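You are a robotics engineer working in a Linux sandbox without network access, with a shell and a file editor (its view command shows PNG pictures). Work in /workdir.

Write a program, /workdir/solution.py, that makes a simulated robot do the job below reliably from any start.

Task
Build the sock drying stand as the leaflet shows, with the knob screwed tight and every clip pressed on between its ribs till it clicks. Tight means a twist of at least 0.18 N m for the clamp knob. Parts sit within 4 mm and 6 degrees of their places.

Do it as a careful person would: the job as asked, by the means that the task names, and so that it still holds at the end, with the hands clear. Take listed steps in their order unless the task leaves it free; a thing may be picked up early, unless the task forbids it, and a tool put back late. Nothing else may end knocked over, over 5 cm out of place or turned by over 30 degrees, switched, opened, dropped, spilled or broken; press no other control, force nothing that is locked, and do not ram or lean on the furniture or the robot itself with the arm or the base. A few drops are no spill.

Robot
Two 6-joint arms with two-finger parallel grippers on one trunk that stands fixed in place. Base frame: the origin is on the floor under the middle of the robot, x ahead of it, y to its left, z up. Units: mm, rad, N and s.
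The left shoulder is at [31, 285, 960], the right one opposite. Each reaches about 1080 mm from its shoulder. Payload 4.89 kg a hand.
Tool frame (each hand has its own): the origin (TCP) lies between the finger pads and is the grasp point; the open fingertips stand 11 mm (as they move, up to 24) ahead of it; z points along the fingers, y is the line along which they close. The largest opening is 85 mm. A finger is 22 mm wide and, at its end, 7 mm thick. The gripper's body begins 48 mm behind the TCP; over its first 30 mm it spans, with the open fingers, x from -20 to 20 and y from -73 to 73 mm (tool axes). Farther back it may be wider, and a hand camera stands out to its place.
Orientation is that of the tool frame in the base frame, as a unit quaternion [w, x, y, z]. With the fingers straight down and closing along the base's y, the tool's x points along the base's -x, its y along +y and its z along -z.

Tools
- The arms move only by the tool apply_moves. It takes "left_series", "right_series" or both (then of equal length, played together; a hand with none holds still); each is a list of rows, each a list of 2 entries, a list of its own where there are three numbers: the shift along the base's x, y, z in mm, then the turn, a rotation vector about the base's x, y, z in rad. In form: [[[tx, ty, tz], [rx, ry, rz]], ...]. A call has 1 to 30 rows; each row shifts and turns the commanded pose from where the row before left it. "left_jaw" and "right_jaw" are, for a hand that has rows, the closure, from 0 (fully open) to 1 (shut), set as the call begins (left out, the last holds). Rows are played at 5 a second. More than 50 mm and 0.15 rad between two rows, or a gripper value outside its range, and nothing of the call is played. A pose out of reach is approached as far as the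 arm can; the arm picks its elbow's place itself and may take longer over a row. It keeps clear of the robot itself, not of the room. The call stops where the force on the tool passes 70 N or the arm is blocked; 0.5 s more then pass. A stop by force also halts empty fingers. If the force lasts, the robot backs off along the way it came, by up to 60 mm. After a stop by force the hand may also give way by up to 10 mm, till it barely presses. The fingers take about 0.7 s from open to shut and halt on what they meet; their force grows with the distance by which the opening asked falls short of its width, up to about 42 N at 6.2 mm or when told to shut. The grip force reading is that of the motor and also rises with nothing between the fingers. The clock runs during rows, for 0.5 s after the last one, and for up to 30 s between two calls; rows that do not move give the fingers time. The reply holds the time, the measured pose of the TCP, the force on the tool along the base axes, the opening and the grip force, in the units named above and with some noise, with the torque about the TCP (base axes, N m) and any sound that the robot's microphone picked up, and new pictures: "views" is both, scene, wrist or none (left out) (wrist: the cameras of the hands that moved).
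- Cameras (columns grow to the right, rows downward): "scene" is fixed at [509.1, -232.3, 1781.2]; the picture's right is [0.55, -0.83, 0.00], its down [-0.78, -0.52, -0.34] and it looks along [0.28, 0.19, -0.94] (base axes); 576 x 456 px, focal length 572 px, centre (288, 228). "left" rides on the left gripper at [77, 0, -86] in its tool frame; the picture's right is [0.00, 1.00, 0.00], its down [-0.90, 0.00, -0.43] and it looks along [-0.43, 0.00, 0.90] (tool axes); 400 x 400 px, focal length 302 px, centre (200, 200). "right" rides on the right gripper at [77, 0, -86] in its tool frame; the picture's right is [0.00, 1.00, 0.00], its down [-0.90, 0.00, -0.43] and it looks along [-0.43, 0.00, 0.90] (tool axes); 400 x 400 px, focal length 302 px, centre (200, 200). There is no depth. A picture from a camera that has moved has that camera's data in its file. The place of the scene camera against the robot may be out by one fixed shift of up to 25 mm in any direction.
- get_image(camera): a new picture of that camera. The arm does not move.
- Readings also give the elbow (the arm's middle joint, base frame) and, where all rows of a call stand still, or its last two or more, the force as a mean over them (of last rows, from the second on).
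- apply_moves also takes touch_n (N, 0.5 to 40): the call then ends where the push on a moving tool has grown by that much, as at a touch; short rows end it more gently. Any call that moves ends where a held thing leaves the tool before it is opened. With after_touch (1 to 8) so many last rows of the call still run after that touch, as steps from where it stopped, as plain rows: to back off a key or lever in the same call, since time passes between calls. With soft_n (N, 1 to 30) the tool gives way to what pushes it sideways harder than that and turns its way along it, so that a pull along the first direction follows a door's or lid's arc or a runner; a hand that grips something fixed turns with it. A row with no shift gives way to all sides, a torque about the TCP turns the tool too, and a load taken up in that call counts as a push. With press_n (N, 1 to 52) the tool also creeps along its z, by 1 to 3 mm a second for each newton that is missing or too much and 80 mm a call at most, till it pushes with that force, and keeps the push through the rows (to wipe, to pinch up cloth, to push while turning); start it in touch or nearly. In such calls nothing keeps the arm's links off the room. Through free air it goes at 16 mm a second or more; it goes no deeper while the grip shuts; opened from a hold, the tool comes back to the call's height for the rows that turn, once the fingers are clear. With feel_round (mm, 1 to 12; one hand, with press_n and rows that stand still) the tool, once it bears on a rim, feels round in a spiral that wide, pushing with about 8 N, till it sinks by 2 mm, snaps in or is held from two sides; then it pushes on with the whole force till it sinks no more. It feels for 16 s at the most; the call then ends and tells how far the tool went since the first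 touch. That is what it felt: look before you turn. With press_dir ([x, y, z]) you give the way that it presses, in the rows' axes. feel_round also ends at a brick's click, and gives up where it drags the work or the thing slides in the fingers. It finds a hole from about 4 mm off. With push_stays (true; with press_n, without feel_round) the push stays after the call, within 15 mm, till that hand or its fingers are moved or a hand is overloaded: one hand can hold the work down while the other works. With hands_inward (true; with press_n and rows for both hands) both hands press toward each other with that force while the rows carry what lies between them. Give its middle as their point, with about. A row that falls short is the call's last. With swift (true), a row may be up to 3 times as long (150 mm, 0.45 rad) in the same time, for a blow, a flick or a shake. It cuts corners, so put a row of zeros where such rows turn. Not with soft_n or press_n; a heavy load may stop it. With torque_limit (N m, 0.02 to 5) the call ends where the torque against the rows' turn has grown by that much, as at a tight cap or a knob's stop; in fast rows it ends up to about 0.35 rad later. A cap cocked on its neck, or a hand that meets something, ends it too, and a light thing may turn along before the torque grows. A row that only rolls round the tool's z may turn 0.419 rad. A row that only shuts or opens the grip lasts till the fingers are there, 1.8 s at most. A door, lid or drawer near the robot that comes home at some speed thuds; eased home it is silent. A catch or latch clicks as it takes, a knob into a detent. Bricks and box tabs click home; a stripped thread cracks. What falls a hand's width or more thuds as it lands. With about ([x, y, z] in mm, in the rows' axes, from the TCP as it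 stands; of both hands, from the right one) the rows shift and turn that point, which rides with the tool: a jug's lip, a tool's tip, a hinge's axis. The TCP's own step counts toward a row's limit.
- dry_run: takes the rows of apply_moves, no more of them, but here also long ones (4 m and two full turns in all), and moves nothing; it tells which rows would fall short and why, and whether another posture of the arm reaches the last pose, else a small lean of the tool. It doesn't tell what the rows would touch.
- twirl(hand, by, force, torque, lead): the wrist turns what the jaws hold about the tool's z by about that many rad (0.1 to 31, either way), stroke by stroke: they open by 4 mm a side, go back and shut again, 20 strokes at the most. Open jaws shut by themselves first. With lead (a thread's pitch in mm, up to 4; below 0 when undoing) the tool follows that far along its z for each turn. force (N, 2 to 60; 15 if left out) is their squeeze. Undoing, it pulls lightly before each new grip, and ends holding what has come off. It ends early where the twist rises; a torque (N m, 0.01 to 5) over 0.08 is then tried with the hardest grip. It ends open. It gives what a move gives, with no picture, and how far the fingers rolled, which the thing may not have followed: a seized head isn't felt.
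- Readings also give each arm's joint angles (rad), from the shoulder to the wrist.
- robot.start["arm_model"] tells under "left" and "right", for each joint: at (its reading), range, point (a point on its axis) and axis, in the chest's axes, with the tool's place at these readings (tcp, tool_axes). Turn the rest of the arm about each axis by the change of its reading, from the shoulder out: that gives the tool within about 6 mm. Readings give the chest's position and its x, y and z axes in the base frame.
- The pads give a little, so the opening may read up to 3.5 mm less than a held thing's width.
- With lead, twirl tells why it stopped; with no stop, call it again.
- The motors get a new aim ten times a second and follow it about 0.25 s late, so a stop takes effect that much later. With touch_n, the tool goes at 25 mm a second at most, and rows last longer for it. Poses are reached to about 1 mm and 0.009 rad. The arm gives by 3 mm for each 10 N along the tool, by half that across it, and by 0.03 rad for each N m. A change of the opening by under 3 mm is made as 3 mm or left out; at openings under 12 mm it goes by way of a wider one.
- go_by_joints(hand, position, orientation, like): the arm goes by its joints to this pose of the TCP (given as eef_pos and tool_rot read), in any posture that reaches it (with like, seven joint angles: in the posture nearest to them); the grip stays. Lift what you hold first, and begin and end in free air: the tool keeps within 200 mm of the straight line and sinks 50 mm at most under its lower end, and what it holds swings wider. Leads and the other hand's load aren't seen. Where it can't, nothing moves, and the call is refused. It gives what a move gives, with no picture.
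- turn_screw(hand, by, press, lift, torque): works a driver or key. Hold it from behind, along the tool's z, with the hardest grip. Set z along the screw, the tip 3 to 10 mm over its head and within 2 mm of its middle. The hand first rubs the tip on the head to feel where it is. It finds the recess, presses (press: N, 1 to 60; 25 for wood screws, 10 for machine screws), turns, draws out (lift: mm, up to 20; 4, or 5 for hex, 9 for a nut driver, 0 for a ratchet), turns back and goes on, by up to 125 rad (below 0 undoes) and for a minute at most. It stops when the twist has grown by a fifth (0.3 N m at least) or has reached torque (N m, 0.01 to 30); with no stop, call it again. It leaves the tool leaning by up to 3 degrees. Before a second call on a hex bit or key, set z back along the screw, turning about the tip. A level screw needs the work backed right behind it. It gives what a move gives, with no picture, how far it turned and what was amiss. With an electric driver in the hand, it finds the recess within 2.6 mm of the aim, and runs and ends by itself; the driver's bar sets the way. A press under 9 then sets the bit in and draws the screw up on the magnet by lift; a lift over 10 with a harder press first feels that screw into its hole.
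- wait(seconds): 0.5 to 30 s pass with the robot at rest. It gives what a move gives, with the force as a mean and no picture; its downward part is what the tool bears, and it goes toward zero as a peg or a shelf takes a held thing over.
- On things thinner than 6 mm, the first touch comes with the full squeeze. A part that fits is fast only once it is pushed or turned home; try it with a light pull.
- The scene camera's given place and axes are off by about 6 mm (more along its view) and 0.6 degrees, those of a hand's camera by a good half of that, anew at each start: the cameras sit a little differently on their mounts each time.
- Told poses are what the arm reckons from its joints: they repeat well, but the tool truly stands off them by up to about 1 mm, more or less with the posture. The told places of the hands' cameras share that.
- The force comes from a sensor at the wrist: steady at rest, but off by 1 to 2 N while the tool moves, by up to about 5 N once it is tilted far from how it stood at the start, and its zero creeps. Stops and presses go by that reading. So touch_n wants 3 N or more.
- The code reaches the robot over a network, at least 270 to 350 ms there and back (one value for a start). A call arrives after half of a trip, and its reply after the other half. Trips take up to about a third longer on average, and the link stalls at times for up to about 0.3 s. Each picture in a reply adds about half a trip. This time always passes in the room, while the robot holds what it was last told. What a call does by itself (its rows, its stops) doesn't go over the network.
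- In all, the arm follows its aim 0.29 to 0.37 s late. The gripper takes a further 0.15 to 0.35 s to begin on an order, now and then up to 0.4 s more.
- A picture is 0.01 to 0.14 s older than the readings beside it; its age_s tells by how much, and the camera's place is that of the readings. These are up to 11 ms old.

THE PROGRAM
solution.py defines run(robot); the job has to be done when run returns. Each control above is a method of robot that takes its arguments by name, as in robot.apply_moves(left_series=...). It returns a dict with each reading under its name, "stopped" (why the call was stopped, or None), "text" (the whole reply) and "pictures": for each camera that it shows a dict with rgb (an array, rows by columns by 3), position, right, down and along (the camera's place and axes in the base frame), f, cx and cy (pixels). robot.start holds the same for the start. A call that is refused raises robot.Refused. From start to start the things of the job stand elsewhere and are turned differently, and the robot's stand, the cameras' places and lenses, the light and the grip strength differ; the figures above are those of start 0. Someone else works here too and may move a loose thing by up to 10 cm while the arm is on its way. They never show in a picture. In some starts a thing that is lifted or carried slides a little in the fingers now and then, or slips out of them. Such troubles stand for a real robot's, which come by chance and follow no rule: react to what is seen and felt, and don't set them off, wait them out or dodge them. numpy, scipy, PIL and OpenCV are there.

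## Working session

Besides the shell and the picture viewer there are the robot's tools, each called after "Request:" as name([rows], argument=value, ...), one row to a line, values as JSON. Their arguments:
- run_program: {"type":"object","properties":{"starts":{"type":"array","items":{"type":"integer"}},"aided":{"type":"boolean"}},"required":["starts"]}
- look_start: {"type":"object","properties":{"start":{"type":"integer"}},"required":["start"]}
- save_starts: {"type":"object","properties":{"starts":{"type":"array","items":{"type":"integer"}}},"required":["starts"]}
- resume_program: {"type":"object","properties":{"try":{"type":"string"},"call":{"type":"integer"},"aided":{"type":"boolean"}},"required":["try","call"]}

Start 0 reads:
time_s: 0.0
left_eef_pos: [531.2, 179.6, 1017.3]
left_tool_rot: [0.0, 0.0, 1.0, 0.0]
left_contact_force: [0.0, 0.0, 0.0]
left_wrist_torque: [0.0, 0.0, 0.0]
left_opening: 85.1
left_grasp_force: 0.2
left_joint angles: [0.215, 0.093, 0.0, 1.799, 1.894, 1.571, 0.215]
left_elbow: [96.9, 405.2, 1382.9]
right_eef_pos: [512.7, -314.4, 1009.9]
right_tool_rot: [0.0, 0.0, 1.0, 0.0]
right_contact_force: [0.0, 0.0, 0.0]
right_wrist_torque: [0.0, 0.0, 0.0]
right_opening: 85.1
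right_grasp_force: 0.2
right_joint angles: [-0.063, -0.056, 0.0, 1.972, 1.916, 1.571, -0.063]
right_elbow: [37.1, -412.1, 1384.0]
chest position: [0.1, 0.1, 959.8]
chest axes: [[1.0, 0.0, 0.0], [0.0, 1.0, 0.0], [0.0, 0.0, 1.0]]
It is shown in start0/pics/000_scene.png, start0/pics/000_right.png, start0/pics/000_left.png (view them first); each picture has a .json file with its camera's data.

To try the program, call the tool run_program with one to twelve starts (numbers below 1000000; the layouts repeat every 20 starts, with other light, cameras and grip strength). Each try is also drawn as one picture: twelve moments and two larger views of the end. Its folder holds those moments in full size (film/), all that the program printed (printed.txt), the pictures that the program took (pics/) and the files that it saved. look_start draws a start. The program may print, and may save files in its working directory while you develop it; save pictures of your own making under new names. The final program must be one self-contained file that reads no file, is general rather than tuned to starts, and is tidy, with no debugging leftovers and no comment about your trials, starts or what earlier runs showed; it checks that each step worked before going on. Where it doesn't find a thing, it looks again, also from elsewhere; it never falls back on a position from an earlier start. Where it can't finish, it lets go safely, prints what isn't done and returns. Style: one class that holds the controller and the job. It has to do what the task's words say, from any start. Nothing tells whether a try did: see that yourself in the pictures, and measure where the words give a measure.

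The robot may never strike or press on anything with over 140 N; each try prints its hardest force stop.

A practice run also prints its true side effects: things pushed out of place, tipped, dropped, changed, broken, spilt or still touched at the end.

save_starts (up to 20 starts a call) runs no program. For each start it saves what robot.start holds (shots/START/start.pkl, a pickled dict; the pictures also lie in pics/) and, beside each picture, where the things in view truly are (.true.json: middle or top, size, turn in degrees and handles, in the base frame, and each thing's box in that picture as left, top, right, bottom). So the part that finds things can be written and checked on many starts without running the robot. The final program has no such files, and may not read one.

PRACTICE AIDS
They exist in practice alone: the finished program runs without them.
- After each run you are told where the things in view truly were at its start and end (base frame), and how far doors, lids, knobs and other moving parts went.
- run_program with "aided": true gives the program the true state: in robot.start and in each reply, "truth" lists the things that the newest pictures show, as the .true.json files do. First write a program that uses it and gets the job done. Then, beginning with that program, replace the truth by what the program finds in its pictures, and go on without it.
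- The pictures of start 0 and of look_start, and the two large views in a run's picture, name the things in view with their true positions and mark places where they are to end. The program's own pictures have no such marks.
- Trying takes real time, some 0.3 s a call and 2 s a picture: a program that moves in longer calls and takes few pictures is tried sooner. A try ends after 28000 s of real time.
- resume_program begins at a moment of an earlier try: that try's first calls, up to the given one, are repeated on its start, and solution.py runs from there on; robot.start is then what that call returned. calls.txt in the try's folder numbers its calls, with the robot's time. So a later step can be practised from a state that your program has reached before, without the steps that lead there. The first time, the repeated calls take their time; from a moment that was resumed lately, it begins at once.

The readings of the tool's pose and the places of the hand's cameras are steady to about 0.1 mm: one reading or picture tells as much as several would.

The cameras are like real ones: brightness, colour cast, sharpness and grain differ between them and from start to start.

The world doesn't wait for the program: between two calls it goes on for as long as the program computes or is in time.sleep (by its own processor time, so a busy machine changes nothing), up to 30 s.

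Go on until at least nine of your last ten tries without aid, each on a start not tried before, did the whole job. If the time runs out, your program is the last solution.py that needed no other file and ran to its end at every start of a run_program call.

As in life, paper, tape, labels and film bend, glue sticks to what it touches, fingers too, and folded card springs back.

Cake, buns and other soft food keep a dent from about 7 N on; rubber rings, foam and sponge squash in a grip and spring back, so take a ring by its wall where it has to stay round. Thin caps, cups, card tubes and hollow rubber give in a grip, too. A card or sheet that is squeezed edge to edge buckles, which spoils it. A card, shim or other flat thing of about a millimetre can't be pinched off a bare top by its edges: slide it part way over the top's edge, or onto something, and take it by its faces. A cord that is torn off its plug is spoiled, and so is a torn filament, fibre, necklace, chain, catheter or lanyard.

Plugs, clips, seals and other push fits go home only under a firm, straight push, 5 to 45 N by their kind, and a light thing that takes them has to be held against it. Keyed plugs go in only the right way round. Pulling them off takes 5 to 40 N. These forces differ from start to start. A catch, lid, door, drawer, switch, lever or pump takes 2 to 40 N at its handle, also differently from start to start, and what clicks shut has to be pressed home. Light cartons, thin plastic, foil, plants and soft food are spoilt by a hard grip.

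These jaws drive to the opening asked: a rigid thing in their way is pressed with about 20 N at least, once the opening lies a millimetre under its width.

```bash
cd /workdir; ls -laR . | head -50; cat start0/pics/*.json; nproc; free -g; python3 -c "import cv2, numpy, scipy; print(cv2.__version__, numpy.__version__, scipy.__version__)"; pip list 2>/dev/null
```

```text
.:
total 16
drwxr-xr-x  4 agent agent 4096 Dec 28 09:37 .
drwxr-xr-x 22 root  root  4096 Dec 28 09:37 ..
drwxr-xr-x  2 agent agent 4096 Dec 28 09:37 pics
drwxr-xr-x  3 agent agent 4096 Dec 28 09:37 start0

./pics:
total 8
drwxr-xr-x 2 agent agent 4096 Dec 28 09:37 .
drwxr-xr-x 4 agent agent 4096 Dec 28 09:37 ..

./start0:
total 12
drwxr-xr-x 3 agent agent 4096 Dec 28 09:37 .
drwxr-xr-x 4 agent agent 4096 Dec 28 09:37 ..
drwxr-xr-x 2 agent agent 4096 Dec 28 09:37 pics

./start0/pics:
total 836
drwxr-xr-x 2 agent agent   4096 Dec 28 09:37 .
drwxr-xr-x 3 agent agent   4096 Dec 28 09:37 ..
-rw-r--r-- 1 agent agent    195 Jan  1  1970 000_left.json
-rw-r--r-- 1 agent agent 204601 Jan  1  1970 000_left.png
-rw-r--r-- 1 agent agent    194 Jan  1  1970 000_right.json
-rw-r--r-- 1 agent agent 238920 Jan  1  1970 000_right.png
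-rw-r--r-- 1 agent agent    196 Jan  1  1970 000_scene.json
-rw-r--r-- 1 agent agent 387150 Jan  1  1970 000_scene.png
{"position": [453.7, 179.8, 1102.6], "right": [0.0017, 1.0, -0.0019], "down": [0.9026, -0.0008, 0.4305], "along": [0.4305, -0.0024, -0.9026], "f": 301.6, "cx": 200.0, "cy": 200.0, "age_s": 0.022}{"position": [434.7, -313.6, 1095.8], "right": [0.0012, 1.0, -0.0011], "down": [0.903, -0.0007, 0.4296], "along": [0.4296, -0.0014, -0.903], "f": 301.6, "cx": 200.0, "cy": 200.0, "age_s": 0.032}{"position": [509.1, -232.3, 1781.2], "right": [0.5523, -0.8336, 0.0], "down": [-0.7837, -0.5192, -0.341], "along": [0.2843, 0.1883, -0.9401], "f": 572.2, "cx": 288.0, "cy": 228.0, "age_s": 0.042}2
               total        used        free      shared  buff/cache   available
Mem:               3           0           3           0           0           3
Swap:              0           0           0
4.12.0 2.3.5 1.16.1
```

View /workdir/start0/pics/000_scene.png

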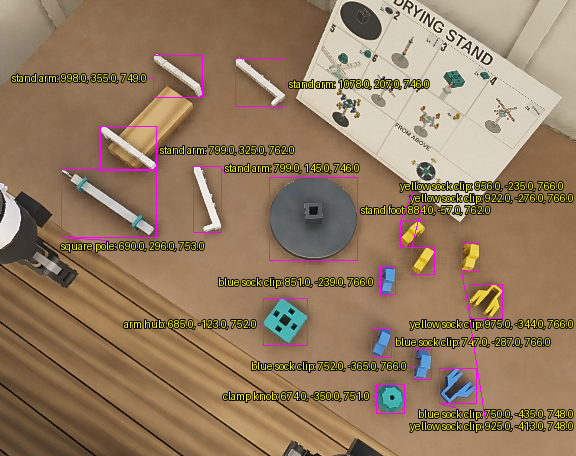

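View /workdir/start0/pics/000_right.png

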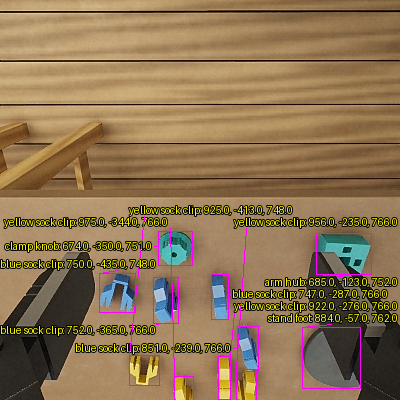

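View /workdir/start0/pics/000_left.png

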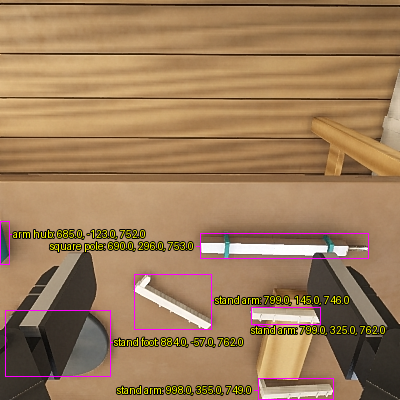

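Request:
save_starts(starts=[0,1,2,3,4,5,6,7,8,9,10,11,12,13,14,15,16,17,18,19])

```text
shots/0: start.pkl, pics/000_scene.true.json, pics/000_right.true.json, pics/000_left.true.json
shots/1: start.pkl, pics/000_scene.true.json, pics/000_right.true.json, pics/000_left.true.json
shots/2: start.pkl, pics/000_scene.true.json, pics/000_right.true.json, pics/000_left.true.json
shots/3: start.pkl, pics/000_scene.true.json, pics/000_right.true.json, pics/000_left.true.json
shots/4: start.pkl, pics/000_scene.true.json, pics/000_right.true.json, pics/000_left.true.json
shots/5: start.pkl, pics/000_scene.true.json, pics/000_right.true.json, pics/000_left.true.json
shots/6: start.pkl, pics/000_scene.true.json, pics/000_right.true.json, pics/000_left.true.json
shots/7: start.pkl, pics/000_scene.true.json, pics/000_right.true.json, pics/000_left.true.json
shots/8: start.pkl, pics/000_scene.true.json, pics/000_right.true.json, pics/000_left.true.json
shots/9: start.pkl, pics/000_scene.true.json, pics/000_right.true.json, pics/000_left.true.json
shots/10: start.pkl, pics/000_scene.true.json, pics/000_right.true.json, pics/000_left.true.json
shots/11: start.pkl, pics/000_scene.true.json, pics/000_right.true.json, pics/000_left.true.json
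shots/12: start.pkl, pics/000_scene.true.json, pics/000_right.true.json, pics/000_left.true.json
shots/13: start.pkl, pics/000_scene.true.json, pics/000_right.true.json, pics/000_left.true.json
shots/14: start.pkl, pics/000_scene.true.json, pics/000_right.true.json, pics/000_left.true.json
shots/15: start.pkl, pics/000_scene.true.json, pics/000_right.true.json, pics/000_left.true.json
shots/16: start.pkl, pics/000_scene.true.json, pics/000_right.true.json, pics/000_left.true.json
shots/17: start.pkl, pics/000_scene.true.json, pics/000_right.true.json, pics/000_left.true.json
shots/18: start.pkl, pics/000_scene.true.json, pics/000_right.true.json, pics/000_left.true.json
shots/19: start.pkl, pics/000_scene.true.json, pics/000_right.true.json, pics/000_left.true.json
```

Request:
look_start(start=1)

```text
time_s: 0.0
left_eef_pos: [643.1, 209.2, 1030.8]
left_tool_rot: [0.0, 0.0, 1.0, 0.0]
left_contact_force: [0.0, 0.0, 0.0]
left_wrist_torque: [0.0, 0.0, 0.0]
left_opening: 85.3
left_grasp_force: 0.1
left_joint angles: [0.129, 0.298, 0.0, 1.513, 1.81, 1.571, 0.129]
left_elbow: [183.0, 397.0, 1365.9]
right_eef_pos: [655.8, -314.0, 989.0]
right_tool_rot: [-0.001, 0.0, 1.0, 0.001]
right_contact_force: [0.0, 0.0, 0.0]
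right_wrist_torque: [0.0, 0.0, 0.0]
right_opening: 85.3
right_grasp_force: 0.0
right_joint angles: [-0.047, 0.293, 0.0, 1.632, 1.923, 1.569, -0.047]
right_elbow: [182.8, -418.9, 1367.0]
chest position: [-0.0, -0.0, 960.1]
chest axes: [[1.0, 0.0, 0.0], [0.0, 1.0, 0.0], [0.0, 0.0, 1.0]]
pictures: runs/002_start1/pics/000_scene.png, runs/002_start1/pics/000_right.png, runs/002_start1/pics/000_left.png
```

```bash
cd /workdir; ls shots/0 shots/0/pics; python3 - <<'E'
import pickle, json
d=pickle.load(open('shots/0/start.pkl','rb'))
for k,v in d.items():
    if k=='pictures':
        for c,p in v.items(): print(c,{a:(b.shape if a=='rgb' else b) for a,b in p.items()})
    else: print(k,repr(v))
print(open('shots/0/pics/000_scene.true.json').read())
E
```

```text
shots/0:
pics
start.pkl

shots/0/pics:
000_left.json
000_left.png
000_left.true.json
000_right.json
000_right.png
000_right.true.json
000_scene.json
000_scene.png
000_scene.true.json
stopped None
text 'time_s: 0.0\nleft_eef_pos: [531.2, 179.6, 1017.3]\nleft_tool_rot: [0.0, 0.0, 1.0, 0.0]\nleft_contact_force: [0.0, 0.0, 0.0]\nleft_wrist_torque: [0.0, 0.0, 0.0]\nleft_opening: 85.1\nleft_grasp_force: 0.2\nleft_joint angles: [0.215, 0.093, 0.0, 1.799, 1.894, 1.571, 0.215]\nleft_elbow: [96.9, 405.2, 1382.9]\nright_eef_pos: [512.7, -314.4, 1009.9]\nright_tool_rot: [0.0, 0.0, 1.0, 0.0]\nright_contact_force: [0.0, 0.0, 0.0]\nright_wrist_torque: [0.0, 0.0, 0.0]\nright_opening: 85.1\nright_grasp_force: 0.2\nright_joint angles: [-0.063, -0.056, 0.0, 1.972, 1.916, 1.571, -0.063]\nright_elbow: [37.1, -412.1, 1384.0]\nchest position: [0.1, 0.1, 959.8]\nchest axes: [[1.0, 0.0, 0.0], [0.0, 1.0, 0.0], [0.0, 0.0, 1.0]]'
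time_s 0.0
left_eef_pos [531.2, 179.6, 1017.3]
left_tool_rot [0.0, 0.0, 1.0, 0.0]
left_contact_force [0.0, 0.0, 0.0]
left_wrist_torque [0.0, 0.0, 0.0]
left_opening 85.1
left_grasp_force 0.2
left_joint angles [0.215, 0.093, 0.0, 1.799, 1.894, 1.571, 0.215]
left_elbow [96.9, 405.2, 1382.9]
right_eef_pos [512.7, -314.4, 1009.9]
right_tool_rot [0.0, 0.0, 1.0, 0.0]
right_contact_force [0.0, 0.0, 0.0]
right_wrist_torque [0.0, 0.0, 0.0]
right_opening 85.1
right_grasp_force 0.2
right_joint angles [-0.063, -0.056, 0.0, 1.972, 1.916, 1.571, -0.063]
right_elbow [37.1, -412.1, 1384.0]
chest position [0.1, 0.1, 959.8]
chest axes [[1.0, 0.0, 0.0], [0.0, 1.0, 0.0], [0.0, 0.0, 1.0]]
scene {'position': array([ 509.1, -232.3, 1781.2]), 'right': array([ 0.5523, -0.8336,  0.    ]), 'down': array([-0.7837, -0.5192, -0.341 ]), 'along': array([ 0.2843,  0.1883, -0.9401]), 'f': 572.2, 'cx': 288.0, 'cy': 228.0, 'age_s': 0.042, 'rgb': (456, 576, 3)}
right {'position': array([ 434.7, -313.6, 1095.8]), 'right': array([ 0.0012,  1.    , -0.0011]), 'down': array([ 9.030e-01, -7.000e-04,  4.296e-01]), 'along': array([ 0.4296, -0.0014, -0.903 ]), 'f': 301.6, 'cx': 200.0, 'cy': 200.0, 'age_s': 0.032, 'rgb': (400, 400, 3)}
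left {'position': array([ 453.7,  179.8, 1102.6]), 'right': array([ 0.0017,  1.    , -0.0019]), 'down': array([ 9.026e-01, -8.000e-04,  4.305e-01]), 'along': array([ 0.4305, -0.0024, -0.9026]), 'f': 301.6, 'cx': 200.0, 'cy': 200.0, 'age_s': 0.022, 'rgb': (400, 400, 3)}
arm_model {'left': {'at': [0.2152, 0.0932, 0.0, 1.79874, 1.89281, 1.5701, 0.2145], 'range': [[-2.96706, 2.96706], [-1.65806, 1.95477], [0.0, 0.0], [0.03491, 2.86234], [-1.15192, 4.76475], [-2.96706, 2.96706], [-3.05433, 3.05433]], 'point': [[60.0, 420.0, 0.0], [30.5, 285.2, 0.0], [30.5, 285.2, 0.0], [97.1, 404.7, 423.2], [460.5, 325.3, 299.4], [433.4, 201.2, 299.4], [531.2, 179.8, 199.5]], 'axis': [[0.0, 0.0, -1.0], [0.2135, 0.9769, 0.0], [0.0, 0.0, 0.0], [0.2135, 0.9769, 0.0], [-0.2135, -0.9769, 0.0], [0.9769, -0.2135, 0.0009], [-0.0008, 0.0008, 1.0]], 'slides': [False, False, False, False, False, False, False], 'tcp': [531.3, 179.7, 57.5], 'tool_axes': [[-1.0, 0.0007, -0.0008], [0.0007, 1.0, -0.0008], [0.0008, -0.0008, -1.0]]}, 'right': {'at': [-0.06336, -0.0562, 0.0, 1.97187, 1.91585, 1.5708, -0.06318], 'range': [[-2.96706, 2.96706], [-1.65806, 1.95477], [0.0, 0.0], [0.03491, 2.86234], [-1.15192, 4.76475], [-2.96706, 2.96706], [-3.05433, 3.05433]], 'point': [[60.0, -420.0, 0.0], [68.7, -282.3, 0.0], [68.7, -282.3, 0.0], [36.6, -411.5, 424.3], [404.8, -434.8, 291.8], [412.8, -308.1, 291.8], [512.7, -314.4, 191.8]], 'axis': [[0.0, 0.0, 1.0], [0.0632, 0.998, 0.0], [0.0, 0.0, 0.0], [0.0632, 0.998, 0.0], [-0.0632, -0.998, 0.0], [-0.998, 0.0632, -0.0001], [0.0001, -0.0001, -1.0]], 'slides': [False, False, False, False, False, False, False], 'tcp': [512.7, -314.4, 49.8], 'tool_axes': [[-1.0, 0.0001, -0.0001], [0.0001, 1.0, -0.0001], [0.0001, -0.0001, -1.0]]}}
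{"time_s": 0.0, "things": [{"name": "stand foot", "centre": [884.0, -57.0, 762.0], "size": [170.0, 170.0, 44.0], "yaw": -145.0, "tilt": 0, "foot_top_z": [740.0, 784.0], "box": [269, 177, 357, 260]}, {"name": "square pole", "centre": [690.0, 296.0, 753.0], "size": [26.0, 26.0, 231.0], "yaw": 89.0, "tilt": 90, "foot_top_z": [740.0, 766.0], "box": [61, 169, 156, 237]}, {"name": "arm hub", "centre": [685.0, -123.0, 752.0], "size": [58.0, 58.0, 24.0], "yaw": 87.0, "tilt": 0, "foot_top_z": [740.0, 764.0], "box": [263, 298, 307, 345]}, {"name": "stand arm", "centre": [799.0, 325.0, 762.0], "size": [136.0, 12.0, 37.0], "yaw": -94.0, "tilt": 0, "foot_top_z": [744.0, 781.0], "box": [100, 126, 156, 170]}, {"name": "stand arm", "centre": [799.0, 145.0, 746.0], "size": [136.0, 12.0, 37.0], "yaw": 54.0, "tilt": 90, "foot_top_z": [740.0, 752.0], "box": [193, 166, 221, 232]}, {"name": "stand arm", "centre": [1078.0, 207.0, 746.0], "size": [136.0, 12.0, 37.0], "yaw": 80.0, "tilt": 90, "foot_top_z": [740.0, 752.0], "box": [235, 58, 285, 106]}, {"name": "stand arm", "centre": [998.0, 355.0, 749.0], "size": [136.0, 12.0, 37.0], "yaw": 81.0, "tilt": 9, "foot_top_z": [720.0, 778.0], "box": [153, 55, 202, 97]}, {"name": "clamp knob", "centre": [674.0, -350.0, 751.0], "size": [48.0, 48.0, 22.0], "yaw": 107.0, "tilt": 0, "foot_top_z": [740.0, 762.0], "box": [376, 384, 404, 413]}, {"name": "blue sock clip", "centre": [851.0, -239.0, 766.0], "size": [16.0, 46.0, 53.0], "yaw": -65.0, "tilt": 0, "foot_top_z": [740.0, 793.0], "box": [380, 266, 395, 294]}, {"name": "blue sock clip", "centre": [747.0, -287.0, 766.0], "size": [16.0, 46.0, 53.0], "yaw": -81.0, "tilt": 0, "foot_top_z": [740.0, 793.0], "box": [371, 328, 391, 357]}, {"name": "blue sock clip", "centre": [752.0, -365.0, 766.0], "size": [16.0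, 46.0, 53.0], "yaw": -68.0, "tilt": 0, "foot_top_z": [740.0, 793.0], "box": [413, 349, 431, 379]}, {"name": "blue sock clip", "centre": [750.0, -435.0, 748.0], "size": [16.0, 46.0, 53.0], "yaw": -6.0, "tilt": 90, "foot_top_z": [740.0, 756.0], "box": [439, 368, 476, 403]}, {"name": "yellow sock clip", "centre": [922.0, -276.0, 766.0], "size": [16.0, 46.0, 53.0], "yaw": -92.0, "tilt": 0, "foot_top_z": [740.0, 793.0], "box": [411, 247, 434, 274]}, {"name": "yellow sock clip", "centre": [956.0, -235.0, 766.0], "size": [16.0, 46.0, 53.0], "yaw": -107.0, "tilt": 0, "foot_top_z": [740.0, 793.0], "box": [400, 221, 425, 247]}, {"name": "yellow sock clip", "centre": [975.0, -344.0, 766.0], "size": [16.0, 46.0, 53.0], "yaw": -67.0, "tilt": 0, "foot_top_z": [740.0, 793.0], "box": [461, 243, 479, 271]}, {"name": "yellow sock clip", "centre": [925.0, -413.0, 748.0], "size": [16.0, 46.0, 53.0], "yaw": -178.0, "tilt": 90, "foot_top_z": [740.0, 756.0], "box": [469, 284, 502, 318]}]}
```

```bash
cd /workdir; mkdir -p my; python3 - <<'E'
import pickle, json, cv2, numpy as np
ims=[]
for s in range(20):
    d=pickle.load(open(f'shots/{s}/start.pkl','rb'))
    ims.append(d['pictures']['scene']['rgb'][...,::-1])
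    print(s,d['pictures']['scene']['rgb'].shape, d['pictures']['scene']['position'], d['pictures']['scene']['along'],d['pictures']['scene']['f'], d['pictures']['left']['f'])
for k in range(0,20,6):
    g=ims[k:k+6]
    while len(g)<6: g.append(np.zeros_like(ims[0]))
    cv2.imwrite(f'my/scenes{k//6}.png',np.vstack([np.hstack(g[:3]),np.hstack(g[3:])]))
cv2.imwrite('my/s0.png',cv2.resize(ims[0],None,fx=3,fy=3,interpolation=cv2.INTER_CUBIC))
E
```

```text
0 (456, 576, 3) [ 509.1 -232.3 1781.2] [ 0.2843  0.1883 -0.9401] 572.2 301.6
1 (456, 576, 3) [ 565.3  119.5 1878.9] [ 0.2757 -0.0935 -0.9567] 507.9 301.6
2 (456, 576, 3) [ 558.2   62.1 1786.4] [ 0.2196 -0.0086 -0.9755] 509.8 301.6
3 (456, 576, 3) [ 673.9 -327.3 1805.8] [ 0.1302  0.3177 -0.9392] 396.3 301.6
4 (456, 576, 3) [ 570.4 -565.2 1658.3] [ 0.1413  0.5422 -0.8283] 436.5 301.6
5 (456, 576, 3) [ 628.3  -68.2 1819. ] [ 0.0901  0.1026 -0.9906] 455.1 301.6
6 (456, 576, 3) [ 464.3 -119.9 1807.9] [ 0.2803  0.1939 -0.9401] 477.4 301.6
7 (456, 576, 3) [ 495.9 -377.  1909.9] [ 0.2173  0.2862 -0.9332] 546.3 301.6
8 (456, 576, 3) [ 601.8 -153.  1841.9] [ 0.1568  0.0636 -0.9856] 544.4 301.6
9 (456, 576, 3) [ 496.8   82.6 1793.2] [ 0.2905  0.0539 -0.9553] 560.6 301.6
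10 (456, 576, 3) [ 640.9  176.5 1822.9] [ 0.1138 -0.1207 -0.9861] 456.5 301.6
11 (456, 576, 3) [ 569.3   43.9 1852.7] [ 0.2232 -0.1035 -0.9693] 509.4 301.6
12 (456, 576, 3) [ 542.4    5.1 1854.8] [ 0.229   0.034  -0.9728] 561.3 301.6
13 (456, 576, 3) [ 550.2 -232.8 1796. ] [ 0.1608  0.2639 -0.951 ] 516.1 301.6
14 (456, 576, 3) [ 619.7 -204.2 1780.9] [ 0.1596  0.2127 -0.964 ] 509.3 301.6
15 (456, 576, 3) [ 577.5  -55.2 1801.5] [ 0.2159  0.0043 -0.9764] 568.6 301.6
16 (456, 576, 3) [ 605.8  353.2 1818.3] [ 0.1476 -0.2329 -0.9612] 457.2 301.6
17 (456, 576, 3) [ 558.   -71.5 1784.1] [ 0.1872  0.2417 -0.9521] 515.3 301.6
18 (456, 576, 3) [ 580.8  136.3 1808.7] [ 0.1948 -0.0949 -0.9762] 579.1 301.6
19 (456, 576, 3) [ 527.3   30.6 1865.6] [ 0.2363  0.1287 -0.9631] 468.3 301.6
```

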